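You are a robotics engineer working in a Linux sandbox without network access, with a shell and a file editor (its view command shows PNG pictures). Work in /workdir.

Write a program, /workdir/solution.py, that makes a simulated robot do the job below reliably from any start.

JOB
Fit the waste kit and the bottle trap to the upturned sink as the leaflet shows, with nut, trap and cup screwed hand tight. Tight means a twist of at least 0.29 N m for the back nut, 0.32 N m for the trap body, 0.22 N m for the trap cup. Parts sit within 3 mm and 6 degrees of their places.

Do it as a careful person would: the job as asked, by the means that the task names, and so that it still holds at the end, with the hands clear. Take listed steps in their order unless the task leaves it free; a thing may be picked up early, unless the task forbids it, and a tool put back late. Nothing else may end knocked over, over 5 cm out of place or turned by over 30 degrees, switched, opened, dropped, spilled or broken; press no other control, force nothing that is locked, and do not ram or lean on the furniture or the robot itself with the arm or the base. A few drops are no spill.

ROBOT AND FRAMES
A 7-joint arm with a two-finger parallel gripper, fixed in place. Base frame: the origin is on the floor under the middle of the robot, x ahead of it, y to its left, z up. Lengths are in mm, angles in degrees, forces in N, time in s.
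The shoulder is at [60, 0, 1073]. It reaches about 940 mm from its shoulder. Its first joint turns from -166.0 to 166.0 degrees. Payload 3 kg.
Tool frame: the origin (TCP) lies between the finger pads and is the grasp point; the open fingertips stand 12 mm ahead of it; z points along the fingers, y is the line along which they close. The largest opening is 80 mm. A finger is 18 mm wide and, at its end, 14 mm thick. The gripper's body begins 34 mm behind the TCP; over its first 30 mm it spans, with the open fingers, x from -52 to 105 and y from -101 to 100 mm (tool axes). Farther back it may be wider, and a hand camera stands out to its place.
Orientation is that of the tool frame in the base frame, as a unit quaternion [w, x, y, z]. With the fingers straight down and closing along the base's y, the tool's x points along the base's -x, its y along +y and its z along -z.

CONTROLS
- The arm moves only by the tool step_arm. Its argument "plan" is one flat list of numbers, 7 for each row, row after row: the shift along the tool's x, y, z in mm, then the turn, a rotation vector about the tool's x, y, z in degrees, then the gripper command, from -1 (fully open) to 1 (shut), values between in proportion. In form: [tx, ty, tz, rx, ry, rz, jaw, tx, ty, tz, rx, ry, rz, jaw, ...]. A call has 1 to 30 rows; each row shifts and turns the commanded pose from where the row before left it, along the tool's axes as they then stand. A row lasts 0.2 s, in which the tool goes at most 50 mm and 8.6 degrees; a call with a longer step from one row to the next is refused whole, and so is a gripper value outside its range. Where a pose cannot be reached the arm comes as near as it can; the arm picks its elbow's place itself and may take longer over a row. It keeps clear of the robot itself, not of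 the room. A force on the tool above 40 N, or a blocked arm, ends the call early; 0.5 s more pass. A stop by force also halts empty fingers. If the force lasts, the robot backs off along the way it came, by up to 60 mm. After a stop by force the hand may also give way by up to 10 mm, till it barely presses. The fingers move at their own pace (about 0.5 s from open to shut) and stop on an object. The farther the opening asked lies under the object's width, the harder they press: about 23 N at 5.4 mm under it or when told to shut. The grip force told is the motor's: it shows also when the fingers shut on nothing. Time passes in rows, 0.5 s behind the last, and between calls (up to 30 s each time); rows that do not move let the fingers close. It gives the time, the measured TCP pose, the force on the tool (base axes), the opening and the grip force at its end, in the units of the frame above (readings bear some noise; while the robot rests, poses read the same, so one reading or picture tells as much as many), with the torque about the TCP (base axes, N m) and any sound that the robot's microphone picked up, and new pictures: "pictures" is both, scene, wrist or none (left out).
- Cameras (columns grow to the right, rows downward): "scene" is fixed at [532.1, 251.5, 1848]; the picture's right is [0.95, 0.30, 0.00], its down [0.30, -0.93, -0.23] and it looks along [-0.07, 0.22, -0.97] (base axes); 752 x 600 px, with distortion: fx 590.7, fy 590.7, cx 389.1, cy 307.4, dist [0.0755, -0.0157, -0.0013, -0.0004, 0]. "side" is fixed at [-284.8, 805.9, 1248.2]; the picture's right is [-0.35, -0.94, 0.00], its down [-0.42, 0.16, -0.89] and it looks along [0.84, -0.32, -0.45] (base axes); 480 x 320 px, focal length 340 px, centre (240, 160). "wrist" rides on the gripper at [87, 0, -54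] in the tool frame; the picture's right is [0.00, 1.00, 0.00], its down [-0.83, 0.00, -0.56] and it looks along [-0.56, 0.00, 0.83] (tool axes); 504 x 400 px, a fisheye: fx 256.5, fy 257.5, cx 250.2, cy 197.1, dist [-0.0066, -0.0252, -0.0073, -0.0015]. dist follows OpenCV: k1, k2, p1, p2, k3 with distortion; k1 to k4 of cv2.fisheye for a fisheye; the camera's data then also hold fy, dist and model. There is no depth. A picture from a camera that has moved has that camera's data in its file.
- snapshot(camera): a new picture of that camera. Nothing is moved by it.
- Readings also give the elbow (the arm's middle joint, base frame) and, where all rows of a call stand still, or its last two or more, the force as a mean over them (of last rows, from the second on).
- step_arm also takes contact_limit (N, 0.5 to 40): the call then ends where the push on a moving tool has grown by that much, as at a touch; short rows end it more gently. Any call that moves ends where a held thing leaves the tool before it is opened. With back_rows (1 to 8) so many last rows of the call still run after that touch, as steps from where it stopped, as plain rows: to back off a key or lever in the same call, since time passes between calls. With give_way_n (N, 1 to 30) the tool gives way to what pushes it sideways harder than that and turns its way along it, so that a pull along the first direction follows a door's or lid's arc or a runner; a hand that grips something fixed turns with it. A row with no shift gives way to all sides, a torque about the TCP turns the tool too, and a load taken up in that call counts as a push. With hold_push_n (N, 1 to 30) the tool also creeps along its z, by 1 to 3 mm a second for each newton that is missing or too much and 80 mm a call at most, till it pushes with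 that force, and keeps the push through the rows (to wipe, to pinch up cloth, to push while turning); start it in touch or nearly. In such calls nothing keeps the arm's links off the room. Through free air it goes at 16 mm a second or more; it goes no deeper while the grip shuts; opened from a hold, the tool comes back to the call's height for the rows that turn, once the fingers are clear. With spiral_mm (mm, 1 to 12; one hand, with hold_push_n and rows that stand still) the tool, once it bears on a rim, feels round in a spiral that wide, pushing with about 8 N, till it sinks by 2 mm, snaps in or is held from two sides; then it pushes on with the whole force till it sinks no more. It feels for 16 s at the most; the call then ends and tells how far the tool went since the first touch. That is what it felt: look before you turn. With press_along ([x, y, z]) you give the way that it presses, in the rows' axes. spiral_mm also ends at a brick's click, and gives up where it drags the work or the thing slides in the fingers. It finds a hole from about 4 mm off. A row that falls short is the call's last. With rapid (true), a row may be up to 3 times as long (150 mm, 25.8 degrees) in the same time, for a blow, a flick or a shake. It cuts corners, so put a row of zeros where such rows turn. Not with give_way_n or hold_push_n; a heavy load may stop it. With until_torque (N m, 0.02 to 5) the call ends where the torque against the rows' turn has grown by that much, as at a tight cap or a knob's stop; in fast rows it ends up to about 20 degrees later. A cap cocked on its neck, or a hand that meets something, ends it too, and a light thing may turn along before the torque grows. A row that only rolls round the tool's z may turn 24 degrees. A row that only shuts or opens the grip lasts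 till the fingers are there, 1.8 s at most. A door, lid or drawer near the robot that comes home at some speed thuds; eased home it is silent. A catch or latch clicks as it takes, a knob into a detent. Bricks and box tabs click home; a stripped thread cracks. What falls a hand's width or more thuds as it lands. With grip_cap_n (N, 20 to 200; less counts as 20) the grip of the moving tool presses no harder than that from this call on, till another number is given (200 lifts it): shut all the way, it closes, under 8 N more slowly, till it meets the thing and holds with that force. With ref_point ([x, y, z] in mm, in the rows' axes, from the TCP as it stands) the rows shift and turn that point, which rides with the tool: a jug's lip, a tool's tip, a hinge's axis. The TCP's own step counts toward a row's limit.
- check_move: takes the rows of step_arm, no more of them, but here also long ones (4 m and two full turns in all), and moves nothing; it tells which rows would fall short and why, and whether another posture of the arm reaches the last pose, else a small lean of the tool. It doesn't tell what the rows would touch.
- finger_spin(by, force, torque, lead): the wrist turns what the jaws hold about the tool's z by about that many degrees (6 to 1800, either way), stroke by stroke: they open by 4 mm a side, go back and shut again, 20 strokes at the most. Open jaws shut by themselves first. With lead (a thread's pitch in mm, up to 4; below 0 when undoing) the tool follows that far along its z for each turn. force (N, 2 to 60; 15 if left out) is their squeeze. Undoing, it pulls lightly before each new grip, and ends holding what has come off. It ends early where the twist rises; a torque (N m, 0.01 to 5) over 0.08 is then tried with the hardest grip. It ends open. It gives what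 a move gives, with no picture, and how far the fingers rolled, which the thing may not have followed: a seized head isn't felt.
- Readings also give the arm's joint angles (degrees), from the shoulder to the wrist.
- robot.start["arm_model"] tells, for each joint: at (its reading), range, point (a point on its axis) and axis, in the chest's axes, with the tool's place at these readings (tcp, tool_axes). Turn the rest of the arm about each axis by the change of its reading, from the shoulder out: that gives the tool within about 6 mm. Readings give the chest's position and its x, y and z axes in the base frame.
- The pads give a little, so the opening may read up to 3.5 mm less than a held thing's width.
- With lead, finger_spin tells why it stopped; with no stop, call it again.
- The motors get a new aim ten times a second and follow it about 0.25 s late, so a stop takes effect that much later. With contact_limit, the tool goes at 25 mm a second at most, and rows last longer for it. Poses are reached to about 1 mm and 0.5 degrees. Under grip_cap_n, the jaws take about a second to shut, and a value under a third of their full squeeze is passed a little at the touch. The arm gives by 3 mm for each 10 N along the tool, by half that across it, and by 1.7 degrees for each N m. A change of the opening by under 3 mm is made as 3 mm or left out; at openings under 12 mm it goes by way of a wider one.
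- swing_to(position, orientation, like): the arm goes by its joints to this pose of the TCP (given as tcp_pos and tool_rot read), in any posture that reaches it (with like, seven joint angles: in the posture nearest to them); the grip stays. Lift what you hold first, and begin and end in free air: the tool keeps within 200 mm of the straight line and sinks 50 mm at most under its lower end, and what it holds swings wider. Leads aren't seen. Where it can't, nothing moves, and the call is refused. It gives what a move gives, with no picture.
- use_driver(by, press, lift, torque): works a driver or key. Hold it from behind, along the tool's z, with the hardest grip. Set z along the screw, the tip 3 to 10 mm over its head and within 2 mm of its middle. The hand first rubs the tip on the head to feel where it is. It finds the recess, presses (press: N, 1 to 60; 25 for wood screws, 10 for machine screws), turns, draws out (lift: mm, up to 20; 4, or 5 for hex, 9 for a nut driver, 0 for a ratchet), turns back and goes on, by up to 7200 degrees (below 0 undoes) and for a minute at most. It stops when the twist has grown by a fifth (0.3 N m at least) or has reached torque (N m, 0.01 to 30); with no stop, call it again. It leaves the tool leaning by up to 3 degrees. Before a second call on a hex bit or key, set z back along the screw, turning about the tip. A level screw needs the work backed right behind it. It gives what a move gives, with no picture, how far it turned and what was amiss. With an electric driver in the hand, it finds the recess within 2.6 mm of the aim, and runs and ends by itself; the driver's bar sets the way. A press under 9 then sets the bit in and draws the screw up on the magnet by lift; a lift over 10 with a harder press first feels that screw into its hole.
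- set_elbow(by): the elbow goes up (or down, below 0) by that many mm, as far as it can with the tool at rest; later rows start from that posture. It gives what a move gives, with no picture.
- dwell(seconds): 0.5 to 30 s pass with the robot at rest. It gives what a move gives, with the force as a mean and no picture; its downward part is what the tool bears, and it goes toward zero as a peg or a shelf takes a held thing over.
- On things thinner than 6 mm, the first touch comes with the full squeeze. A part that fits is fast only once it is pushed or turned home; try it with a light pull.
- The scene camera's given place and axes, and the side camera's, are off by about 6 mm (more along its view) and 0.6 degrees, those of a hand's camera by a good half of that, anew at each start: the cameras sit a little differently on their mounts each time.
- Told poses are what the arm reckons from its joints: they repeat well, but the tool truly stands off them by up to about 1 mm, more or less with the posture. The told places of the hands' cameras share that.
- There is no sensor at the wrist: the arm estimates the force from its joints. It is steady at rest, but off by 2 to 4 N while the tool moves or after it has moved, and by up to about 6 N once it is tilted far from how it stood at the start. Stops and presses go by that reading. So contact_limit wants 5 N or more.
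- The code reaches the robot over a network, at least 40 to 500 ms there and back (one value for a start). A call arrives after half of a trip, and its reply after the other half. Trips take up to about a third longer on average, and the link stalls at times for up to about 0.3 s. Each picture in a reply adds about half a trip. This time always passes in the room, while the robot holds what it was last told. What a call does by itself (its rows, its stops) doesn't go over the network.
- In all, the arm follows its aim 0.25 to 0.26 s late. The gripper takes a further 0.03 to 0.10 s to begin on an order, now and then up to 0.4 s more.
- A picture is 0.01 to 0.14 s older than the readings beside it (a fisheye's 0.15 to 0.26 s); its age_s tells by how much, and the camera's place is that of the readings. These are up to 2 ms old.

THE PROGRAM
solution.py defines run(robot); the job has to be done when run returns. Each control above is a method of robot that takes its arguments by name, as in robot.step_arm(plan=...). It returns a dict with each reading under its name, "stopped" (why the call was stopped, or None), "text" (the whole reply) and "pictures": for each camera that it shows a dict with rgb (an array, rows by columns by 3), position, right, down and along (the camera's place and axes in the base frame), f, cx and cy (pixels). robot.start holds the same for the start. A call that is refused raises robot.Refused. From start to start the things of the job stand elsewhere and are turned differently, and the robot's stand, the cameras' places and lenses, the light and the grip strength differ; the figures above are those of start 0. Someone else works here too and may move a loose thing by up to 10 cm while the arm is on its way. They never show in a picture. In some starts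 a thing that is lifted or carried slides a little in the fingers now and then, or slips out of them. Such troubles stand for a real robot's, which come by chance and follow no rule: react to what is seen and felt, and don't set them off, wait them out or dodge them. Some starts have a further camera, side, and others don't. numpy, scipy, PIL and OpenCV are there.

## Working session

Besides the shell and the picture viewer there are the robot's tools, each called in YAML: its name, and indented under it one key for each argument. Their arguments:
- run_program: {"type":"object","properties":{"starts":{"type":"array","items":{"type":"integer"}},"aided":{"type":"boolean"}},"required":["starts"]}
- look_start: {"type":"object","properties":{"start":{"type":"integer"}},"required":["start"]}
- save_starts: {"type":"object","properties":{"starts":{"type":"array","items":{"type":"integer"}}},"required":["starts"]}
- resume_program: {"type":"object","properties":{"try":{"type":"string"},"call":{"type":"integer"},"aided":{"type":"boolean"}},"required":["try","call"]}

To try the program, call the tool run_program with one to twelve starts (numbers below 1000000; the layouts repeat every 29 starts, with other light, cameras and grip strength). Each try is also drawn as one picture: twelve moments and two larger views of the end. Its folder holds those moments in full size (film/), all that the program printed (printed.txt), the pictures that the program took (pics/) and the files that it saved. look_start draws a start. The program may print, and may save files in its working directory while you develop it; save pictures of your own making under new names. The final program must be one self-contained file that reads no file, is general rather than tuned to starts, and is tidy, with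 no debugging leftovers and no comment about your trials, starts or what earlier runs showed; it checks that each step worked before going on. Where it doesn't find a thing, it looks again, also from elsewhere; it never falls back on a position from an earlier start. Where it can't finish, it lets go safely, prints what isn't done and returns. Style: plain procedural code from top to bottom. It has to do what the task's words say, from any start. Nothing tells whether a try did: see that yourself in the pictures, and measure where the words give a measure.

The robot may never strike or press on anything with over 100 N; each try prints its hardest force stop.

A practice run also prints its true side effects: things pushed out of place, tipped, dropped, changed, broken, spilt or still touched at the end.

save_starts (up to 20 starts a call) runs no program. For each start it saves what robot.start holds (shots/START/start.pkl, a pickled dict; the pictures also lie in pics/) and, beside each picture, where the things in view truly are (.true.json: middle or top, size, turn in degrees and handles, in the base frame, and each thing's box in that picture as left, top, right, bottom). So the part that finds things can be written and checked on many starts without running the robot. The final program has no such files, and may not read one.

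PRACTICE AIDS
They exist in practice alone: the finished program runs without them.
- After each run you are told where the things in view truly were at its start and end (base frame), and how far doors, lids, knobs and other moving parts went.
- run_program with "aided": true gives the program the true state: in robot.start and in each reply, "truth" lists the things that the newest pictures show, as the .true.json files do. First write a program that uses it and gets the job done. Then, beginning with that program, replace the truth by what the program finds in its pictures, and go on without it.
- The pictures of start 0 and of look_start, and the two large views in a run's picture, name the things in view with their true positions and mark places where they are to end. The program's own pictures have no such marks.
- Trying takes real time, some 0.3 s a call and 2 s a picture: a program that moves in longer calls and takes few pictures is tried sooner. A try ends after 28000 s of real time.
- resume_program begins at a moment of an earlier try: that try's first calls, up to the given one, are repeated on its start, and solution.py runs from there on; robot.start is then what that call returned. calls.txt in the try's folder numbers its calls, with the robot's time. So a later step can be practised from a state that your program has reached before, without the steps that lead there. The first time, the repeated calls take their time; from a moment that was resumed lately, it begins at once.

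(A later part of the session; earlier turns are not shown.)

```bash
cd /workdir && cat src/p1* src/p2*
```

```text
"""Fits the waste kit and the bottle trap to the upturned sink, in the leaflet's order.

Lengths are in mm and angles in degrees. A pose is a 4 x 4 frame in the base frame. The parts are
found by drawing their known outlines onto the edges in the pictures.
"""
import cv2
import numpy as np
from numpy.linalg import inv, norm
from scipy.spatial.transform import Rotation as Rot

S = {}  # what is known of the robot and of the things on the table


# ---------------------------------------------------------------- frames

def unit(v):
    return np.asarray(v, float) / (norm(v, axis=-1, keepdims=True) + 1e-12)


def frame(R, p):
    T = np.zeros(np.shape(R)[:-2] + (4, 4))
    T[..., :3, :3], T[..., :3, 3], T[..., 3, 3] = R, p, 1
    return T


def shift(x=0, y=0, z=0):
    return frame(np.eye(3), (x, y, z))


def turn(axis, angle):
    return frame(Rot.from_euler(axis, angle, degrees=True).as_matrix(), 0)


def nudge(d):
    """The frame of a shift d[:3] and a turn d[3:]."""
    return frame(Rot.from_rotvec(np.radians(d[3:])).as_matrix(), d[:3])


def shifted(T, d):
    """The pose T shifted by d[:3] and turned about its own middle by d[3:], along the base's axes."""
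    return frame(nudge(d)[:3, :3] @ T[:3, :3], T[:3, 3] + d[:3])


def apply(T, P):
    return P @ np.swapaxes(T[..., :3, :3], -1, -2) + (T[:3, 3] if T.ndim == 2 else T[..., None, :3, 3])


def apart(A, B):
    """The distance and the angle between two poses."""
    return norm(A[:3, 3] - B[:3, 3]), np.degrees(Rot.from_matrix(A[:3, :3].T @ B[:3, :3]).magnitude())


def heading(T):
    return np.degrees(np.arctan2(T[..., 1, 0], T[..., 0, 0]))


def lean(T):
    """How far the z axis is off the vertical, up or down."""
    return np.degrees(np.arccos(np.minimum(np.abs(T[..., 2, 2]), 1)))


def wrap(angle):
    return (angle + 180) % 360 - 180


EYE = np.eye(4)
DOWN = turn('x', 180)


# ---------------------------------------------------------------- the things

def ring(inner, outer, height):
    return EYE, [(inner, -height / 2), (outer, -height / 2), (outer, height / 2), (inner, height / 2), (inner, -height / 2)]


def branch(z, profile):
    return shift(z=z) @ turn('y', 90), profile


def rectangle(x0, x1, y0, y1, z=0, corner=0):
    """The four sides as wires, each short of the corners by so much."""
    return ([(None, [(x0 + corner, y, z), (x1 - corner, y, z)]) for y in (y0, y1)]
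            + [(None, [(x, y0 + corner, z), (x, y1 - corner, z)]) for x in (x0, x1)])


def moved(shape, T):
    return [(None, apply(T, np.array(data, float))) if F is None else (T @ F, data) for F, data in shape]


SEAL, COLLAR, WASHER, NUT, BODY, TUBE, CUP_SEAL, CUP = PARTS = (
    'rubber seal', 'overflow collar', 'slip washer', 'back nut', 'trap body', 'dip tube', 'cup seal', 'trap cup')

# A shape is a list of turned pieces (the frame of the axis, a profile of radii and heights) and wires (None, two ends).
TAIL = [(EYE, [(43.6, 0), (35.6, 7), (23.4, 7), (23.4, 50.8), (19.8, 50.8), (19.8, 67), (16.6, 67), (16.6, 0)])]
PAD = rectangle(-125, -60, -40, 40)
SINK = TAIL + PAD + rectangle(-185, 185, -114, 114, -98, 25)
PLANK = rectangle(-440, 440, -160, 160)
SHEET = rectangle(-210, 210, 0, 297)
SHAPE = {
    SEAL: [ring(24.4, 30.2, 3.6)],
    COLLAR: [ring(24.4, 30.4, 20), branch(0, [(10, 29), (10, 65), (0, 65)])],
    WASHER: [ring(24.2, 30.3, 3.8)],
    NUT: [ring(24, 30.7, 14)],
    BODY: [(EYE, [(20.5, -43.5), (26.9, -43.5), (26.9, -25.7), (21, -25.7), (21, -15.5), (28.9, -10.8), (28.9, 27.8),
                  (30.8, 27.8), (30.8, 31.7), (26, 31.7), (26, 43.5), (23.8, 43.5), (20.5, -43.5)]),
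           branch(8.1, [(18.5, 24), (18.5, 45.6), (22.1, 45.6), (22.1, 61.5), (17.6, 61.5), (17.6, 24)])],
    TUBE: [ring(14, 16.4, 75)],
    CUP_SEAL: [ring(27.6, 30.5, 3.2)],
    CUP: [(EYE, [(0, 14), (27, 14), (27, -25), (31.2, -25), (30, 18.5), (23, 25), (0, 25)])],
}

# A colour is three ranges: red over green, green over blue and brightness, as logarithms taken against the board's wood.
COLOUR = dict.fromkeys(PARTS, ((-0.19, -0.02), (-0.27, -0.07), (-0.3, 1)))
COLOUR[SEAL] = (-0.2, 0.12), (-0.3, 0.12), (-3, -0.8)
COLOUR[COLLAR] = (-0.2, -0.04), (-0.3, -0.12), (-0.9, 0.2)
COLOUR[WASHER] = (-0.8, -0.2), (-1.2, -0.33), (-1.5, 0.1)
COLOUR[CUP_SEAL] = (0.2, 1.5), (-0.2, 0.4), (-2, -0.3)
TABLE, BOARD, SINK_TOP = 740, 752, 852  # heights over the floor
SEAT = dict(zip(PARTS, (9, 21, 33, 42, 94.5, 122.5, 128, 155)))  # the fitted parts' middles, over the sink's top
RINGS = SEAL, WASHER, CUP_SEAL
KEYED = COLLAR, BODY  # their branches must point to the overflow pipe, along the sink's x
RAILS = {SEAL: (-250, -60), WASHER: (-250, 40), CUP_SEAL: (260, -60)}  # on the board


# ---------------------------------------------------------------- reach and clearance

def learn_arm(start):
    model, chest, axes = start['arm_model'], np.array(start['chest position']), np.array(start['chest axes'])
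    S['zero'], S['range'] = np.array(model['at']), np.array(model['range']).T
    S['axes'], S['points'] = unit(np.array(model['axis']) @ axes), np.array(model['point']) @ axes + chest
    S['flange'] = frame(Rot.from_matrix((np.array(model['tool_axes']) @ axes).T).as_matrix(), model['tcp'] @ axes + chest)


def forward(Q):
    """The tool's poses, the joints' axes and the joints' points in the postures Q."""
    R, t = np.tile(np.eye(3), (len(Q), 1, 1)), np.zeros((len(Q), 3))
    axes, points = [], []
    for axis, point, angle in zip(S['axes'], S['points'], np.radians(Q - S['zero']).T):
        axes.append(R @ axis)
        points.append(R @ point + t)
        K = np.cross(np.eye(3), axis)
        R = R @ (np.eye(3) + np.sin(angle)[:, None, None] * K + (1 - np.cos(angle))[:, None, None] * (K @ K))
        t = points[-1] - R @ point
    return frame(R, t) @ S['flange'], np.stack(axes, 1), np.stack(points, 1)


def postures(T):
    """Elbow-up postures for the tool poses T, and by how many degrees each stays inside the useful joint ranges."""
    goal, along = T[:, :3, 3], T[:, :3, 2]
    wrist = goal - 200 * along - S['points'][0]
    Q = np.tile([0.0, 35, 0, 95, 0, 65, 0], (len(T), 1))
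    Q[:, 0] = np.degrees(np.arctan2(wrist[:, 1], wrist[:, 0]))
    ease = np.array([1, 1, 0.3, 1, 1, 1])
    for _ in range(22):
        F, axes, points = forward(Q)
        miss = np.c_[goal - F[:, :3, 3], 300 * (along - F[:, :3, 2])]
        J = np.concatenate([np.cross(axes, F[:, None, :3, 3] - points), 300 * np.cross(axes, F[:, None, :3, 2])], 2)
        J = J[:, :6] * ease[:, None]
        step = np.degrees(np.linalg.solve(J @ J.swapaxes(1, 2) + 200 * np.eye(6), J @ miss[..., None])[..., 0]) * ease
        Q[:, :6] += step / np.maximum(1, np.abs(step).max(1, keepdims=True) / 20)
    roll = np.degrees(np.arctan2((T[:, :3, 0] * F[:, :3, 1]).sum(1), (T[:, :3, 0] * F[:, :3, 0]).sum(1)))
    low, high = S['range'] + [[0, 0, 0, 30, 0, 0, 10], [0, 0, 0, -10, 0, -4, -10]]
    middle = (low[6] + high[6]) / 2
    Q[:, 6] = wrap(roll - middle) + middle
    return Q, np.where(norm(miss, axis=1) < 2, np.minimum(Q - low, high - Q).min(1), -99)


def pieces(name, T):
    """A part's pieces as solids: pose, half sizes and corner radius."""
    for F, profile in SHAPE[name]:
        r, z = np.array(profile).T
        yield T @ F @ shift(z=(z.max() + z.min()) / 2), (r.max(), r.max(), np.ptp(z) / 2), r.max()


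def fixtures():
    """The table, the board, the sink with its tail, cradle and pipe, the leaflet and the rails, as solids."""
    board, sink, leaflet = S['board'], S['sink'], S['leaflet']
    rails = [(board @ shift(u, v + side, 4), (33, 3, 4), 0) for u, v in RAILS.values() for side in (-17, 17)]
    return [(board @ shift(0, 200, -62), (800, 420, 50), 0),
            (board @ shift(z=-6), (440, 160, 6), 0),
            (sink @ shift(z=-99), (186, 114, 2), 10),
            (sink @ shift(z=-50), (163, 91, 50), 35),
            (sink @ shift(z=33), (24, 24, 34), 24),
            (sink @ shift(z=3), (40, 40, 4), 40),
            (sink @ shift(57, 0, 15), (13, 17, 15), 0),
            (sink @ shift(130, 0, 21) @ turn('y', 90), (11, 11, 60), 11),
            (sink @ shift(178, 0, -30), (15, 13, 55), 0),
            (leaflet @ shift(0, 150, -60), (215, 150, 62), 0), *rails]


def solids(skip=None):
    """All that the arm and its load must keep clear of."""
    return S['fixtures'] + [solid for name, T in S['at'].items() if name != skip for solid in pieces(name, T)]


def gaps(P, things):
    """How far each of the points is from the nearest of the solids."""
    best = np.full(P.shape[:-1], np.inf)
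    for T, half, r in things:
        q = np.abs((P - T[:3, 3]) @ T[:3, :3]) - half
        x, y, z = q[..., 0] + r, q[..., 1] + r, q[..., 2]
        side = np.hypot(np.maximum(x, 0), np.maximum(y, 0)) + np.minimum(np.maximum(x, y), 0) - r
        best = np.minimum(best, np.hypot(np.maximum(side, 0), np.maximum(z, 0)) + np.minimum(np.maximum(side, z), 0))
    return best


def hand_balls(opening):
    """Balls (x, y, z, radius) in the tool frame that cover the fingers, the hand and its camera, with their margins."""
    half = opening / 2
    balls = [(x, s * (half + y), z, r) for s in (1, -1) for x in (-9, 0, 9)
             for y, z, r in ((0, 12, 0), (14, 12, 0), (0, 0, 0), (15, -2, 1), (19, -14, 3), (24, -28, 4))]
    balls += [(x, y, z, 5) for y in np.linspace(-101, 101, 11) for x, z in ((-24, -34), (0, -34), (24, -34), (-32, -75), (32, -75))]
    balls += [(x, y, z, 6) for y in (-25, 25) for x, z in ((-50, -45), (62, -38), (102, -40), (105, -85))]
    balls += [(0, y, -105, 42) for y in (-65, 65)] + [(0, 0, z, 66) for z in (-135, -200, -250)] + [(70, 0, -110, 40)]
    return np.array(balls, float)


def hull(name):
    """Points on a part's rims, in its own frame."""
    return np.vstack([apply(F, circle(r, z, 12)[0]) for F, profile in SHAPE[name] for r, z in dict.fromkeys(profile)])


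def clearance(T, Q, opening, things, tips=1):
    """The least gap between the arm and the solids, for each of the tool poses T with its posture.

    The gaps at the fingers' ends count tips times.
    """
    balls, points = hand_balls(opening), forward(Q)[2]
    forearm = np.stack([points[:, 4] + k * (points[:, 3] - points[:, 4]) for k in (0, 0.25, 0.5, 1)], 1)
    room = gaps(np.concatenate([apply(T, balls[:, :3]), forearm], 1), things) - np.r_[balls[:, 3], 85, 90, 85, 85]
    return (room * np.r_[np.where(balls[:, 2] > -5, tips, 1), 1, 1, 1, 1]).min(1)


# ---------------------------------------------------------------- moving

SHORT = 'the arm fell short'


def note(reply):
    w, x, y, z = reply['tool_rot']
    S['reply'], S['opening'] = reply, reply['gripper_width']
    S['knocks'] += 'passed its limit' in (reply.get('stopped') or '')
    S['tool'] = frame(Rot.from_quat([x, y, z, w]).as_matrix(), reply['tcp_pos'])
    return reply


def step(rows, **options):
    plan = [float(x) for row in rows for x in (*row, S['jaw'])]
    return note(S['robot'].step_arm(plan=plan, **options))


def jaws(opening):
    S['jaw'] = 1 - opening / 40
    step([np.zeros(6)])


def follow(poses, mm=30, degrees=7, **options):
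    """Moves the tool in straight lines through the poses. Tells why it stopped on the way, or None."""
    rows, ends, A = [], [], S['tool']
    for B in poses:
        D = inv(A) @ B
        d = np.r_[D[:3, 3], np.degrees(Rot.from_matrix(D[:3, :3]).as_rotvec())]
        n = int(max(norm(d[:3]) / mm, norm(d[3:]) / degrees)) + 1
        for i in range(n):
            rows.append(np.r_[d[:3] @ nudge(d * i / n)[:3, :3], d[3:]] / n)
            ends.append(A @ nudge(d * (i + 1) / n))
        A = B
    for i in range(0, len(rows), 30):
        if step(rows[i:i + 30], **options)['stopped']:
            return S['reply']['stopped']
        distance, angle = apart(S['tool'], ends[:i + 30][-1])
        if distance > 6 or angle > 4:
            return SHORT
    return None


def move(*poses, **options):
    why = follow(poses, **options)
    if why:
        raise RuntimeError(why)


def draw_back(T):
    """Backs away to a pose. After a hard push the first move only takes the strain off the arm."""
    for _ in range(3):
        if follow([T], mm=12) != SHORT:
            return


def settle(T):
    """Takes out the last millimetre of a move in free air."""
    for _ in range(3):
        distance, angle = apart(S['tool'], T)
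        if distance > 0.45 or angle > 0.5:
            move(T, mm=10)


def raised(T, height):
    """The pose T brought up to that height, and drawn in a little where the arm is stretched."""
    up = max(0, height - T[2, 3])
    out = (T[:3, 3] - S['points'][0]) * [1, 1, 0]
    return shifted(T, np.r_[[0, 0, up] - unit(out) * np.clip(norm(out) - 740, 0, 0.3 * up), 0, 0, 0])


def route(goal):
    """The lowest way to a pose that clears all things: up, across by the joints, and down."""
    name, now = S['held'], np.array(S['reply']['joint angles'])
    for height in range(int(min(S['tool'][2, 3], goal[2, 3])), 1300, 25):
        ends = np.array([raised(S['tool'], height), raised(goal, height)])
        a, b = postures(ends)[0]
        a[6] = now[6] + wrap(a[6] - now[6])
        distance, angle = apart(*ends)
        Q = np.linspace(a, b, int(max(distance / 20, np.abs(b - a).max() / 6)) + 2)
        way = forward(Q)[0]
        way[[0, -1]] = ends
        hop = distance < 60 and angle < 25
        things = solids(name) + ([] if hop else [(shift(z=BOARD), (2000, 2000, 85), 0)])  # loose parts may stand anywhere
        room = clearance(way, Q, S['opening'], things)
        if name:
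            room = np.minimum(room, gaps(apply(way @ S['grip'], hull(name)), things).min(1))
        if room.min() > 18 or (hop and room.min() > min(room[0], room[-1]) - 2 > 3):
            break
    last = np.linspace(way[-1], goal, int(apart(way[-1], goal)[0] / 15) + 2)
    return [*way, *last[1:]]


def travel(goal):
    """Goes to a pose in free air, and keeps the elbow up."""
    why = follow(route(goal))
    if why == SHORT or abs(S['reply']['joint angles'][2]) > 20 > lean(goal) and not why:
        note(S['robot'].set_elbow(by=100))
    if why == SHORT:
        why = follow(route(goal))
    if why:
        raise RuntimeError(why)
```

```bash
cd /workdir && cat src/p3.py
```

```text
# ---------------------------------------------------------------- cameras

def view_of(picture, hand=None):
    """A picture with its camera's told pose; a wrist picture also keeps the tool's pose and the opening."""
    img = cv2.GaussianBlur(picture['rgb'].astype(np.float32), (0, 0), 0.7)
    told = frame(np.array([picture['right'], picture['down'], picture['along']], float).T, picture['position'])
    return dict(picture, img=img, log=np.log(img + 12), told=told, hand=hand, name='wrist' if hand else 'scene')


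def camera(v):
    return v['told'] @ nudge(S['off'][v['name']])


def project(v, P, C=None):
    C = camera(v) if C is None else C
    X = (P - C[:3, 3]) @ C[:3, :3]
    k = v.get('dist', [0] * 5)
    if v.get('model') == 'fisheye':
        r = np.hypot(X[..., 0], X[..., 1]) + 1e-9
        a = np.minimum(np.arctan2(r, X[..., 2]), 1.35)
        s = a * np.polyval([k[3], k[2], k[1], k[0], 1], a * a) / r
        x, y = X[..., 0] * s, X[..., 1] * s
    else:
        x, y = (np.clip(X[..., i] / np.maximum(X[..., 2], 1), -1.2, 1.2) for i in (0, 1))
        r2 = x * x + y * y
        s = np.polyval([k[4], k[1], k[0], 1], r2)
        x, y = x * s + 2 * k[2] * x * y + k[3] * (r2 + 2 * x * x), y * s + k[2] * (r2 + 2 * y * y) + 2 * k[3] * x * y
    return np.stack([v['f'] * x + v['cx'], v.get('fy', v['f']) * y + v['cy']], -1)


def sample(img, uv):
    uv = uv.astype(np.float32)
    return cv2.remap(img, uv[..., 0], uv[..., 1], cv2.INTER_LINEAR, borderMode=cv2.BORDER_REPLICATE)


def through(P, eye, low, high):
    """Which of the lines from the points P to the eye pass through the box."""
    with np.errstate(all='ignore'):
        a, b = (low - P) / (eye - P), (high - P) / (eye - P)
    near, far = np.minimum(a, b).max(-1), np.maximum(a, b).min(-1)
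    return (near < far) & (far > 0) & (near < 1)


def in_sight(v, W):
    """Which of the points W are in the picture, and neither behind the hand nor behind the sink's bowl."""
    uv, eye = project(v, W), camera(v)[:3, 3]
    ok = ((uv > 4) & (uv < np.array(v['img'].shape[1::-1]) - 5)).all(-1)
    boxes = [(S['sink'], (-140, -78, -96), (140, 78, -6))] if 'sink' in S else []
    if v['hand']:
        tool, half = v['hand'][0], v['hand'][1] / 2
        ok &= norm(uv - [v['cx'], v['cy']], axis=-1) < 240
        boxes += [(tool, (-35, -102, -100), (22, 102, -33))]
        for side in (tool, tool @ turn('z', 180)):
            boxes += [(side, (-11, half - 1.5, -14), (11, half + 17, 14)), (side, (-13, half + 2, -36), (13, half + 30, -8))]
    for T, low, high in boxes:
        ok &= ~through(apply(inv(T), W), apply(inv(T), eye), np.array(low), np.array(high))
    return ok


# ---------------------------------------------------------------- outlines

NEAR, FAR = (8, 6, 4, 3, 2, 1.5), (12, 9, 6, 4, 3, 2, 1.5)  # how far (pixels) a fit looks for edges, round by round


def hidden(shape, P, eye):
    """Which of the points P the shape hides from the eye (all in the shape's frame)."""
    out = np.zeros(len(P), bool)
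    for F, profile in shape:
        if F is None:
            continue
        A, D = apply(inv(F), P), unit(eye - P) @ F[:3, :3]
        (x, y, z), (dx, dy, dz) = A.T[..., None], D.T[..., None]
        (r0, z0), (r1, z1) = np.array(profile[:-1], float).T, np.array(profile[1:], float).T
        with np.errstate(all='ignore'):
            t = (z0 - z) / dz
            r = np.hypot(x + t * dx, y + t * dy)
            hit = (z0 == z1) & (t > 0.8) & ((r - r0) * (r - r1) < 0)
            k = (r1 - r0) / (z1 - z0)
            r = r0 + k * (z - z0) - 0.05
            a, b = dx * dx + dy * dy - (k * dz) ** 2, x * dx + y * dy - r * k * dz
            root = np.sqrt(b * b - a * (x * x + y * y - r * r))
            for t in ((root - b) / a, (-root - b) / a):
                hit |= (t > 0.8) & ((z + t * dz - z0) * (z + t * dz - z1) < 0)
        out |= hit.any(1)
    return out


def circle(r, z, gap):
    a = np.linspace(0, 2 * np.pi, max(1, int(2 * np.pi * r / gap)), endpoint=False)
    return np.c_[r * np.cos(a), r * np.sin(a), z + 0 * a], np.c_[-np.sin(a), np.cos(a), 0 * a]


def line(ends, gap):
    a, b = np.array(ends, float)
    n = int(norm(b - a) / gap + 0.5)
    return a + (np.arange(n)[:, None] + 0.5) / max(n, 1) * (b - a), np.tile(unit(b - a), (n, 1))


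def outline(shape, eye, gap):
    """Points on the shape's edges that are seen from the eye, with their directions (all in the shape's frame)."""
    out = []
    for F, profile in shape:
        if F is None:
            out.append(line(profile, gap))
            continue
        x, y, height = apply(inv(F), eye)
        edges = [circle(r, z, gap) for r, z in dict.fromkeys(profile) if r > 0]
        for (r0, z0), (r1, z1) in zip(profile[:-1], profile[1:]):
            c = (r0 + (r1 - r0) / (z1 - z0) * (height - z0)) / (np.hypot(x, y) + 1e-9) if z1 > z0 else 2
            if abs(c) < 1:
                for a in np.arctan2(y, x) + np.array([1, -1]) * np.arccos(c):
                    edges.append(line([(r * np.cos(a), r * np.sin(a), z) for r, z in ((r0, z0), (r1, z1))], gap))
        out += [(apply(F, P), D @ F[:3, :3].T) for P, D in edges]
    P, D = (np.vstack(x) for x in zip(*out))
    keep = ~hidden(shape, P, eye)
    return P[keep], D[keep]


def skin(shape, eye, gap):
    """Points on the shape's outer faces that are seen from the eye (all in the shape's frame)."""
    P = np.vstack([apply(F, circle(r, z, gap)[0]) for F, profile in shape for a, b in zip(profile[:-1], profile[1:]) if b[1] >= a[1]
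                   for r, z, _ in line([(*a, 0), (*b, 0)], min(gap, 0.01 + np.hypot(b[0] - a[0], b[1] - a[1])))[0]])
    return P[~hidden(shape, P, eye)]


def unhidden(v, W, others):
    """Which of the points W the picture shows, with the other shapes at their poses."""
    ok, eye = in_sight(v, W), camera(v)[:3, 3]
    for shape, T in others:
        ok &= ~hidden(shape, apply(inv(T), W), apply(inv(T), eye))
    return ok


def edges_near(v, W, D, reach):
    """For points W with directions D: the pixel of the best edge across each, the way across, and its strength."""
    uv = project(v, W)
    along = unit(project(v, W + 0.5 * D) - uv)
    across = along[:, ::-1] * [1, -1]
    s = np.arange(-reach - 1.0, reach + 1.01, 0.5)
    path = uv[:, None] + s[None, :, None] * across[:, None]
    colours = sum(sample(v['img'], path + k * along[:, None]) for k in (-1.2, 0, 1.2)) / 3
    gain = np.maximum(1, 6 - colours[:, 1:-1].max(2) / 7)  # black on black shows only faint edges
    slope = gain * norm(colours[:, 2:] - colours[:, :-2], axis=2)
    s, a, b, c = s[2:-2], slope[:, :-2], slope[:, 1:-1], slope[:, 2:]
    merit = np.sqrt(b) * (b >= a) * (b > c) * np.exp(-(s / reach) ** 2)
    i, j = np.arange(len(W)), merit.argmax(1)
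    a, b, c, found = a[i, j], b[i, j], c[i, j], merit[i, j] > 0
    at = s[j] + 0.25 * (a - c) / np.minimum(a - 2 * b + c, -1e-6)
    return uv + np.where(found, at, 0)[:, None] * across, across, b * found


def fit(shape, T, views, slack, reaches=NEAR, others=(), mount=None, gap=3):
    """Draws the shape's outline onto the edges in the pictures. Gives the share of the outline found, and its pose.

    slack tells how far the pose may be off; with mount, the camera's own pose is corrected too, within that slack.
    """
    sigma = np.r_[slack, mount or []]
    total = np.r_[np.zeros(6), S['off'][views[0]['name']] if mount else []]
    for reach in reaches:
        rows = []
        for v in views:
            C = camera(v)
            P, D = outline(shape, apply(inv(T), C[:3, 3]), gap)
            ok = unhidden(v, apply(T, P), others)
            if ok.sum() < 8:
                continue
            W, D = apply(T, P[ok]), D[ok] @ T[:3, :3].T
            goal, across, strength = edges_near(v, W, D, reach)
            uv = project(v, W, C)
            pull = ((project(v, W + 0.01 * np.eye(3)[:, None], C) - uv) * across).sum(2).T / 0.01
            J = [pull, np.radians(np.cross(W - T[:3, 3], pull))]
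            if mount:
                J += [-pull @ C[:3, :3], -np.radians(np.cross(W - C[:3, 3], pull)) @ C[:3, :3]]
            rows.append(np.c_[np.hstack(J), ((goal - uv) * across).sum(1), strength])
        if not rows:
            return 0, T
        rows = np.vstack(rows)
        J, miss, strength = rows[:, :-2], rows[:, -2], rows[:, -1]
        d = np.zeros(len(sigma))
        for _ in range(6):
            w = 0.5 * np.clip((strength - 4) / 20, 0, 1) / (1 + ((miss - J @ d) / (0.35 * reach)) ** 2) ** 2
            d = np.linalg.solve(J.T @ (J * w[:, None]) + np.diag(sigma ** -2.0), J.T @ (w * miss) - total / sigma ** 2)
        total += d
        T = shifted(T, d[:6])
        if mount:
            S['off'][views[0]['name']] = total[6:].copy()
        share = np.mean((strength > 6) & (np.abs(miss - J @ d) < 1))
    return share, T


def best(fits):
    return max(fits, key=lambda f: f[0])


# ---------------------------------------------------------------- colours and search

def tints(v):
    """Each pixel's red over green, green over blue and brightness, as logarithms, taken against the board's wood."""
    if 'tints' not in v:
        W = apply(S['board'], np.mgrid[-430:431:8, -150:151:8, :1].reshape(3, -1).T)
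        W = W[in_sight(v, W) & (np.abs(apply(inv(S['sink']), W)[:, :2]) > (195, 122)).any(1)]
        tint = v['log'] @ np.float32([[1, 0, 0], [-1, 1, 1], [0, -1, 0]])
        weights = norm(W - camera(v)[:3, 3], axis=1) ** -2.0
        if len(W) > 20 and not S['held']:
            wood = sample(tint, project(v, W)[None])[0]
            S['wood', v['name']] = np.quantile(wood, 0.5, axis=0, weights=weights, method='inverted_cdf')
        v['tints'] = tint - S['wood', v['name']]
    return v['tints']


def likeness(v, name):
    """How well each pixel has the part's colour, from 0 to 1."""
    if name not in v:
        low, high = np.float32(COLOUR[name]).T
        under = (low - tints(v)) / np.float32([0.06, 0.06, 0.35 if v['hand'] else 0.15])  # the hand casts shadows
        over = (tints(v) - high) / np.float32([0.06, 0.06, 0.15])
        v[name] = np.exp(-(np.maximum(np.maximum(under, over), 0) ** 2).sum(2))
    return v[name]


def layer(v, W, pitch, name):
    """The picture as it falls on the level grid W: how sharp an edge runs in each of eight directions, and the likeness."""
    uv = project(v, W)
    blur = 0.4 * norm(uv[len(uv) // 2, uv.shape[1] // 2] - uv[len(uv) // 2 - 1, uv.shape[1] // 2])
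    flat = sample(cv2.GaussianBlur(v['log'], (0, 0), max(blur, 0.1)), uv)
    gx, gy = (cv2.Sobel(flat, -1, *d) / 4 for d in ((0, 1), (1, 0)))
    c, s = (gx * gx - gy * gy).sum(2), (2 * gx * gy).sum(2)
    m = np.hypot(c, s) + 1e-9
    out = [cv2.dilate(np.maximum(c * np.cos(a) + s * np.sin(a), 0) ** 2 / m / (m + 0.05), np.ones((3, 3)))
           for a in np.float32(np.arange(8) * np.pi / 4)]
    out.append(sample(likeness(v, name), uv) if name else 0 * m)
    return np.float32(out) * in_sight(v, W)


def search(shape, poses, v, area, half, pitch, name=None, gap=6, count=4):
    """Slides the shape, in each of the poses, over the level area. Gives the best places with their scores.

    The poses stand about the area's origin, and half gives the area's half sizes.
    """
    eye = apply(inv(area), camera(v)[:3, 3])
    size = 2 * np.ceil(np.array(half) / pitch).astype(int) + 1
    rim = int((norm(outline(shape, np.array([1e3, 1e3, 1e3]), 20)[0], axis=1).max() + 30) / pitch)
    corner = -pitch * (size // 2 + rim)
    grid = np.moveaxis(np.indices(size + 2 * rim), 0, 2) * pitch + corner
    tiles = [np.linspace(0, n, int(n * pitch / (0.4 * eye[2])) + 2).astype(int) for n in size]
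    layers, found = {}, []
    for i0, i1, j0, j1 in [(*a, *b) for a in zip(tiles[0][:-1], tiles[0][1:]) for b in zip(tiles[1][:-1], tiles[1][1:])]:
        cell = np.array([i0 + i1, j0 + j1]) // 2
        for pose in poses:
            T = shift(*(cell - size // 2) * pitch) @ pose
            P, D = outline(shape, apply(inv(T), eye), gap)
            n = len(P)
            P = apply(T, np.vstack([P, skin(shape, apply(inv(T), eye), 2 * gap)]) if name else P)
            ray, z = (P - eye) / (P - eye)[:, 2:], np.round(P[:, 2] / (5 * pitch)) * 5 * pitch
            D = D @ T[:3, :3].T
            D = D - D[:, 2:] * ray[:n]
            kinds = np.r_[(np.round(np.arctan2(D[:, 1], D[:, 0]) * 8 / np.pi).astype(int) + 4) % 8, np.full(len(P) - n, 8)]
            cells = np.round(((P + (z - P[:, 2])[:, None] * ray)[:, :2] - corner) / pitch).astype(int) - cell
            sums = np.zeros((2, i1 - i0, j1 - j0), np.float32)
            for (i, j), height, kind in zip(np.clip(cells, 0, 2 * rim), z, kinds):
                if height not in layers:
                    layers[height] = layer(v, apply(area, np.dstack([grid, np.full(grid.shape[:2], height)])), pitch, name)
                sums[kind // 8] += layers[height][kind, i + i0:i + i1, j + j0:j + j1]
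            score = sums[0] / n * (sums[1] / max(1, len(P) - n) if name else 1)
            for _ in range(2):
                i, j = np.unravel_index(score.argmax(), score.shape)
                found.append((score[i, j], area @ shift(*(np.array([i0 + i, j0 + j]) - size // 2) * pitch) @ pose))
                score[max(0, i - 10):i + 11, max(0, j - 10):j + 11] = 0
    kept = []
    for score, T in sorted(found, key=lambda f: -f[0]):
        if len(kept) < count and all((np.array(apart(T, U)) > (15, 25)).any() for _, U in kept):
            kept.append((score, T))
    return kept
```

```bash
cd /workdir && cat src/p4.py src/p5.py
```

```text
# ---------------------------------------------------------------- finding the things

SCENE_SLACK, WRIST_SLACK = [5, 5, 8, 0.6, 0.6, 0.6], [4, 4, 4, 0.4, 0.4, 0.4]  # how far a camera may sit off its told pose


def look(name='wrist'):
    reply = step([np.zeros(6)], pictures=name)
    return view_of(reply['pictures'][name], (S['tool'], S['opening']) if name == 'wrist' else None)


def near_side():
    return 1 if S['reply']['joint angles'][0] > 40 else -1


def park(side):
    """Swings the arm off the table, to its left (1) or right (-1)."""
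    travel(shift(*S['points'][0][:2], 1150) @ turn('z', 40 + 75 * side) @ shift(430) @ turn('z', 180) @ DOWN)


def look_from_above(side):
    park(side)
    return look('scene')


def look_around(target, count, name=None, least=140):
    """Points the hand's camera at the target from so many sides, and gives the pictures: none if it cannot get there."""
    ways = np.array([(a, b, d) for a in range(0, 360, 15) for b in (0, 15, 30) for d in least + np.array([0, 30, 60, 100, 140])])
    poses = np.array([shift(*target) @ turn('z', a) @ turn('y', b) @ DOWN @ shift(0.56 * d - 87, 0, 54 - 0.83 * d) for a, b, d in ways])
    Q, margin = postures(poses)
    sight = target + np.linspace(0.3, 1, 8)[:, None] * (apply(poses, np.array([[87, 0, -54]])) - target)
    cost = ways[:, 1] / 15 + ways[:, 2] / 60 + np.maximum(0, 25 - gaps(sight, solids(name)).min(1)) / 6
    cost[(margin < 5) | (clearance(poses, Q, 80, solids()) < 20) | (poses[:, 2, 3] < SINK_TOP + 15)] = np.inf
    views = []
    while len(views) < count and cost.min() < np.inf:
        i = (cost + np.abs(Q - S['reply']['joint angles']).max(1) / 120).argmin()
        travel(poses[i])
        views.append(look())
        cost += 4 * np.maximum(0, np.cos(np.radians(ways[:, 0] - ways[i, 0])))
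    return views


def find_flat(shape, poses, v, area, half, pitch, gap, slack):
    """The best fit of a large shape in the scene picture."""
    found = search(shape, poses, v, area, half, pitch, gap=2 * gap, count=6)
    return best(fit(shape, T, [v], slack, gap=gap) for _, T in found)


def find_bench(v):
    """Finds the board, the sink and the leaflet in the scene picture. Tells whether all three are clear in it."""
    eye, along = v['told'][:3, 3], v['told'][:3, 2]
    middle, level = shift(*eye + along * (BOARD - eye[2]) / along[2]), (9, 9, 0.1, 0.01, 0.01, 2)
    S.pop('sink', None)
    a, board = find_flat(PLANK, [turn('z', a) for a in np.arange(-135, 45, 1.5)], v, middle, (350, 350), 7, 10, level)
    a, board = fit(PLANK, board, [v], (30, 30, 0.1, 0.01, 0.01, 5), mount=SCENE_SLACK, gap=10)
    poses = [shift(z=SINK_TOP - BOARD) @ turn('z', a) for a in range(0, 360, 3)]
    b, S['sink'] = find_flat(SINK, poses, v, board, (200, 80), 3, 4, level)
    poses = [shift(z=TABLE - BOARD) @ turn('z', a) @ turn('x', 62) for a in range(-36, 37, 2)]
    c, S['leaflet'] = find_flat(SHEET, poses, v, board @ shift(0, 270), (250, 130), 5, 6, (9, 9, 0.1, 1, 1, 2))
    S['board'] = board
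    S['fixtures'] = fixtures()
    return min(a, b, c) > 0.4


def stack():
    """The tail with the parts fitted so far, as one shape in the sink's frame."""
    return TAIL + [piece for name, T in S['fitted'].items() for piece in moved(SHAPE[name], T)]


def calibrate(views, scene):
    """Finds the tail in the hand's pictures, and with it how both cameras sit on their mounts."""
    shape = stack()
    seen = [fit(shape, search(shape, [EYE], v, S['sink'], (30, 30), 1, gap=3)[0][1], [v], (3, 3, 6, 0.1, 0.1, 0.01))[1] for v in views]
    A = np.vstack([np.c_[np.eye(3)[:, :2], -v['told'][:3, :3]] for v in views])
    x = np.linalg.lstsq(A, np.concatenate([T[:3, 3] - [0, 0, SINK_TOP] for T in seen]), rcond=None)[0]
    S['off']['wrist'][:3] = x[2:]
    sink = frame(S['sink'][:3, :3], [*x[:2], SINK_TOP])
    share, sink = fit(shape + PAD, sink, views, (3, 3, 0.2, 0.01, 0.01, 1), (5, 4, 3, 2, 2, 1.5), mount=WRIST_SLACK)
    for key in ('board', 'leaflet', 'sink'):
        S[key] = sink @ inv(S['sink']) @ S[key]
    S['fixtures'] = fixtures()
    bench = moved(PLANK, S['board']) + moved(SINK, S['sink'])
    fit(bench, EYE, [scene], [0.001] * 6, FAR, mount=SCENE_SLACK, gap=6)
    return share > 0.5


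def rests(name, pace):
    """The ways in which a part lies on a level top, at headings so many degrees apart."""
    r, z = np.array(SHAPE[name][0][1]).T
    ways = [shift(z=z.max())]
    if name in (BODY, CUP):
        ways.append(shift(z=z.max()) @ DOWN)
    if name in (TUBE, CUP):
        ways.append(shift(z=r.max()) @ turn('x', 90))
    if name == BODY:
        ways += [shift(z=29) @ turn('y', 7) @ turn('x', a) for a in (86.5, -86.5)]
    return np.array([turn('z', a) @ T for T in ways for a in (range(0, 360, pace) if name in KEYED or lean(T) > 1 else [0])])


def tumbles(name, roll):
    """Poses of all kinds in which a part touches a level top, as when it leans on something."""
    ways = [turn('y', tilt) @ turn('z', a) for tilt in range(25, 180 if name in (BODY, CUP) else 90, 25)
            for a in range(0, 360, roll if name in KEYED else 360)]
    return np.array([shift(z=-apply(T, hull(name))[:, 2].min()) @ turn('z', a) @ T for T in ways for a in range(0, 360, 30)])


def judge(name, T, views, slack, others, reaches=FAR):
    """Fits a part to the pictures. Gives how well its outline and colour are borne out there, and its pose."""
    share, T = fit(SHAPE[name], T, views, slack, reaches, others)
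    alike = [0]
    for v in views:
        W = apply(T, skin(SHAPE[name], apply(inv(T), camera(v)[:3, 3]), 4))
        if len(W):
            alike += list(sample(likeness(v, name), project(v, W)[None])[0][unhidden(v, W, others)])
    sunk = gaps(apply(T, hull(name)), S['fixtures'][:1]).min() < -4
    return share * np.mean(alike) ** 0.5 * (0.5 if sunk else 1), T


def best_fit(name, starts, views, others):
    """The best fit of a part from any of the starts, also with those tipped and turned."""
    jolts = [EYE] + [turn(axis, a) for axis in 'xy' for a in (-20, 20)]
    T = best(judge(name, T @ jolt, views, (6, 6, 6, 12, 12, 8), others) for T in starts for jolt in jolts)[1]
    jolts = [turn(axis, a) for axis in 'xy' for a in (-8, 8)] + [turn('z', a) for a in range(0, 360, 15 if name in KEYED else 360)]
    return best(judge(name, T @ jolt, views, (4, 4, 4, 8, 8, 8), others, NEAR) for jolt in jolts)


def neighbours(name, T):
    """The other things that stand near enough to hide some of this part."""
    things = [(SHAPE[other], U) for other, U in S['at'].items() if other != name] + [(TAIL, S['sink'])]
    return [(shape, U) for shape, U in things if apart(T, U)[0] < 150]


def vacant(name, T):
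    """Whether no other thing takes up that place."""
    return gaps(T[None, :3, 3] + [0, 0, 5], solids(name))[0] > 0


def borne(name, T):
    """Whether a loose part can rest so: in touch with something and not sunk into the board. A ring on edge must lean."""
    P = apply(T, hull(name))
    props = P[P[:, 2] > T[2, 3] - 3] if name in RINGS and lean(T) > 35 else P
    return gaps(props, solids(name)).min() < 3 and gaps(P, S['fixtures'][:2]).min() > -3


def unexplained(v, name):
    """The picture, with the part's colour struck out where the tail and the other known parts are."""
    alike = likeness(v, name).copy()
    tail = apply(S['sink'], np.vstack([circle(23, z, 8)[0] for z in (7, 67)]))
    for P in [tail] + [apply(T, hull(other)) for other, T in S['at'].items() if other != name]:
        cv2.fillConvexPoly(alike, cv2.convexHull(project(v, P).astype(np.int32)), 0)
    return {**v, name: alike}


def candidates(name, v, poses):
    """The likeliest places of a part in a picture of the whole bench: on the table, the board or the sink."""
    v = unexplained(v, name)
    found = (search(SHAPE[name], poses, v, S['board'] @ shift(0, 50, -3), (620, 250), 2.5, name, gap=5, count=60)
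             + search(SHAPE[name], poses, v, S['sink'], (130, 70), 2.5, name, gap=5))
    places = []
    for score, T in sorted(found, key=lambda f: -f[0]):
        if score > 0.3 and vacant(name, T) and all(apart(T, U)[0] > 40 for U in places):
            places.append(T)
    return places[:4]


def overviews():
    """New pictures of the bench: from the fixed camera, then from the hand's at one place after another."""
    S['scene'] = look_from_above(near_side())
    yield S['scene']
    for spot in (0, 30, 100), (-300, 0, 0), (300, 0, 0), (0, 200, 0):
        yield from look_around(apply(S['board'], np.array(spot)), 1, least=300)


def guesses(name):
    """Where a part may be: where it was seen last, then what the new pictures suggest."""
    yield from [S['at'][name]] if name in S['at'] else candidates(name, S['scene'], rests(name, 15))
    for v in overviews():
        S['at'].pop(name, None)
        yield from candidates(name, v, rests(name, 15))
        yield from candidates(name, v, tumbles(name, 90))


def measure(name, guess, views):
    """Fits a loose part near the guess. Gives the fit's quality, less where nothing bears the part, and its pose."""
    others = neighbours(name, guess)
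    floor = SINK_TOP if guess[2, 3] > SINK_TOP else BOARD + (4 if name in RINGS else -3)
    area = frame(S['board'][:3, :3], [*guess[:2, 3], floor])
    fits = []
    for poses, v in ((rests(name, 15), views[0]), *((tumbles(name, 30), v) for v in views)):
        starts = [T for _, T in search(SHAPE[name], poses, unexplained(v, name), area, (30, 30), 1.5, name, gap=4)]
        quality, T = best_fit(name, starts + [guess], views, others)
        if lean(T) < 7:
            level = shift(*T[:3, 3]) @ turn('z', heading(T if name in KEYED else area)) @ (EYE if T[2, 2] > 0 else DOWN)
            T = fit(SHAPE[name], level, views, (3, 3, 3, 0.01, 0.01, 3), (4, 3, 2, 1.5), others)[1]
        fits.append((quality * (1 if borne(name, T) else 0.65) * vacant(name, T), T))
        if fits[-1][0] > 0.55:
            break
    return best(fits)


def locate(name):
    """Finds a loose part and measures its pose from close by. One that is not found is struck off the known ones."""
    fits, tried = [(0, None)], []
    for guess in guesses(name):
        views = sum(apart(guess, T)[0] < 25 for T in tried) < 2 and look_around(guess[:3, 3], 2, name)
        if views:
            tried.append(guess)
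            fits.append(measure(name, guess, views))
        if fits[-1][0] > 0.55:
            break
    quality, T = best(fits)
    if quality > 0.43:
        S['at'][name] = T


def find_sink():
    """Finds the bench in a picture from above, and the sink's tail on it from close by."""
    for side in (near_side(), -near_side()):
        S['scene'] = look_from_above(side)
        views = find_bench(S['scene']) and look_around(S['sink'][:3, 3] + [0, 0, 45], 4)
        if views and calibrate(views, S['scene']):
            return
    raise RuntimeError('the sink is not to be found')


# ---------------------------------------------------------------- choosing a grasp

WIDTH = dict(zip(PARTS, (6.6, 60.4, 6.4, 61, 52.6, 32.2, 3.8, 61.3)))  # the opening with the part in the grip
# A grip: the end of the part that faces the hand, the TCP's offset from the axis, and how far down the fingers go.
GRIPS = {name: [(EYE, radius, -5), (EYE, -radius, -5)] for name, radius in zip(RINGS, (27.3, 27.3, 29))}
GRIPS.update({COLLAR: [(EYE, 0, -6)], NUT: [(EYE, 0, -5)], TUBE: [(EYE, 0, 24)],
              BODY: [(EYE, 0, 33.5), (DOWN, 0, 25)], CUP: [(EYE, 0, -4), (DOWN, 0, 2)]})


def gape(name):
    """The opening with which the fingers pass a part."""
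    return WIDTH[name] + (16 if name in RINGS else 12)


def grasps(name):
    """The tool poses, in the part's frame, in which the hand touches it with its pads alone, and a cost for each."""
    G, cost = [], []
    for end, side, floor in GRIPS[name]:
        for tilt in np.arange(-30, 31, 7.5) if side else np.arange(-90, 91, 7.5):
            c, s = np.cos(np.radians(tilt)), np.sin(np.radians(tilt))
            height = floor + 12 * c + 9 * abs(s)
            g = shift(height * s / c if side else 6 * s * abs(s), side, height) @ turn('y', tilt) @ DOWN
            G += [end @ turn('z', a) @ g for a in range(0, 360, 15)]
            cost += [abs(tilt) / 45] * 24
    G, cost = np.concatenate([G, G @ shift(z=-3)]), np.concatenate([cost, np.add(cost, 2.5)])  # also with the very tips
    if name not in RINGS:
        barrel, *branches = pieces(name, EYE)
        for opening, things, least in ((gape(name), [barrel], 0.5), (WIDTH[name], branches, 2.5), (gape(name), branches, 2.5)):
            balls = hand_balls(opening)
            cost[(gaps(apply(G, balls[:, :3]), things) - balls[:, 3]).min(1) < least] = np.inf
    return G[cost < np.inf], cost[cost < np.inf]


def effort(name, poses, G, least=3):
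    """For each pose of the part and each grasp: the cost of taking or leaving it so, infinite without the least room."""
    tools = (shift(z=2) @ poses[:, None] @ G).reshape(-1, 4, 4)
    cost = np.where(tools[:, 2, 2] < 0.1, lean(tools) / 60, np.inf)
    for back, opening in ((0, gape(name)), (0, WIDTH[name]), (20, gape(name)), (50, gape(name))):
        ok = cost < np.inf
        if ok.any():
            T = tools[ok] @ shift(z=-back)
            Q, margin = postures(T)
            room = clearance(T, Q, opening, solids(name), tips=3)
            cost[ok] += np.where((margin > 2) & (room > least), np.maximum(0, 12 - room) / 4 + np.maximum(0, 15 - margin) / 16, np.inf)
    return cost.reshape(len(poses), len(G))


def stack_top(name):
    """How high the tail and the fitted parts stand over the sink's top, before this part goes on."""
    return max([67] + [SEAT[other] + half_height(other) for other in PARTS[:PARTS.index(name)]])


def half_height(name):
    return hull(name)[:, 2].max()


def hover_costs(name, G):
    """The poses of a part just over the stack, and for each with each grasp the cost of holding it there."""
    headings = [0] if name in KEYED else range(0, 360, 30)
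    poses = np.array([S['sink'] @ shift(z=stack_top(name) + half_height(name) + 20) @ turn('z', a) for a in headings])
    Q, margin = postures((poses[:, None] @ G).reshape(-1, 4, 4))
    cost = np.where(margin > 3, np.maximum(0, 30 - margin) / 15 + np.abs(Q[:, 6] + 60) / 150, np.inf)
    return poses, cost.reshape(len(poses), len(G))


def fitting_costs(name, G):
    """For each grasp: the cost of fitting the part with it, infinite if it does not serve for that."""
    tilt, askew = np.degrees(np.arccos(np.clip(-G[:, 2, 2], -1, 1))), np.degrees(np.arcsin(np.minimum(np.abs(G[:, 0, 1]), 1)))
    ok = tilt < (1 if name in (BODY, TUBE) else 16)
    if name in KEYED:
        ok &= askew < 31 if name == COLLAR else askew > 89
    cost = np.full(len(G), np.inf)
    cost[ok] = hover_costs(name, G[ok])[1].min(0) + tilt[ok] / 8 + (askew[ok] / 30 if name == COLLAR else 0)
    return cost


def free_poses(name):
    """Poses in which a part can be put down on the roomiest spots of the board."""
    things = solids(name)[2:]
    spots = apply(S['board'], np.mgrid[-400:401:20, -120:121:20, :1].reshape(3, -1).T)
    merit = np.minimum(gaps(spots, things), 110) - np.maximum(0, np.abs(norm((spots - S['points'][0])[:, :2], axis=1) - 600) - 130)
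    poses = []
    for _ in range(7):
        spot = spots[merit.argmax()]
        merit[norm(spots - spot, axis=1) < 75] = -np.inf
        poses += list(frame(S['board'][:3, :3], spot) @ rests(name, 30))
    P = apply(np.array(poses), hull(name))
    low, outside = P[..., 2] < BOARD + 8, (np.abs(apply(inv(S['board']), P)[..., :2]) > (436, 156)).any(-1)
    return np.array(poses)[(gaps(P, things).min(1) > 10) & ~(low & outside).any(1)]


def plan(name, aside=False, least=3):
    """Chooses a grasp for a part that is to be fitted, or only to be put aside. Gives None if there is none.

    Else it gives the part's pose, the grasp, and where to put the part down again (None if it can be fitted at once).
    """
    G, cost = grasps(name)
    T = S['at'][name]
    frames = np.array([T] if name in (BODY, CUP) else [T, T @ DOWN])
    take = effort(name, frames, G, least)
    frames, take, fitting = frames[take.argmin(0)], take.min(0) + cost, fitting_costs(name, G)
    i = (take + fitting).argmin()
    direct = np.inf if aside else take[i] + fitting[i]
    if direct < 14:
        return frames[i], G[i], None
    poses, first = free_poses(name), np.argsort(take)[:80]
    if len(poses):
        price = np.where((np.abs(G[:, 2, 2]) < 0.01) & (G[:, 2, 3] > 0), 25, fitting)  # a level grasp at the top can stand it up
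        onward = (effort(name, poses, G[price < np.inf]) + price[price < np.inf]).min(1, initial=60)
        edge = np.maximum(0, -60 - (inv(S['board']) @ poses)[:, 1, 3])  # the table ends beside the board's near side
        onward += edge / 40 + norm(poses[:, :3, 3] - T[:3, 3], axis=1) / 300
        total = take[first] + effort(name, poses, G[first]) + onward[:, None]
        p, k = np.unravel_index(total.argmin(), total.shape)
        if total[p, k] + 4 < direct:
            return frames[first[k]], G[first[k]], poses[p]
    return (frames[i], G[i], None) if direct < np.inf else None
```

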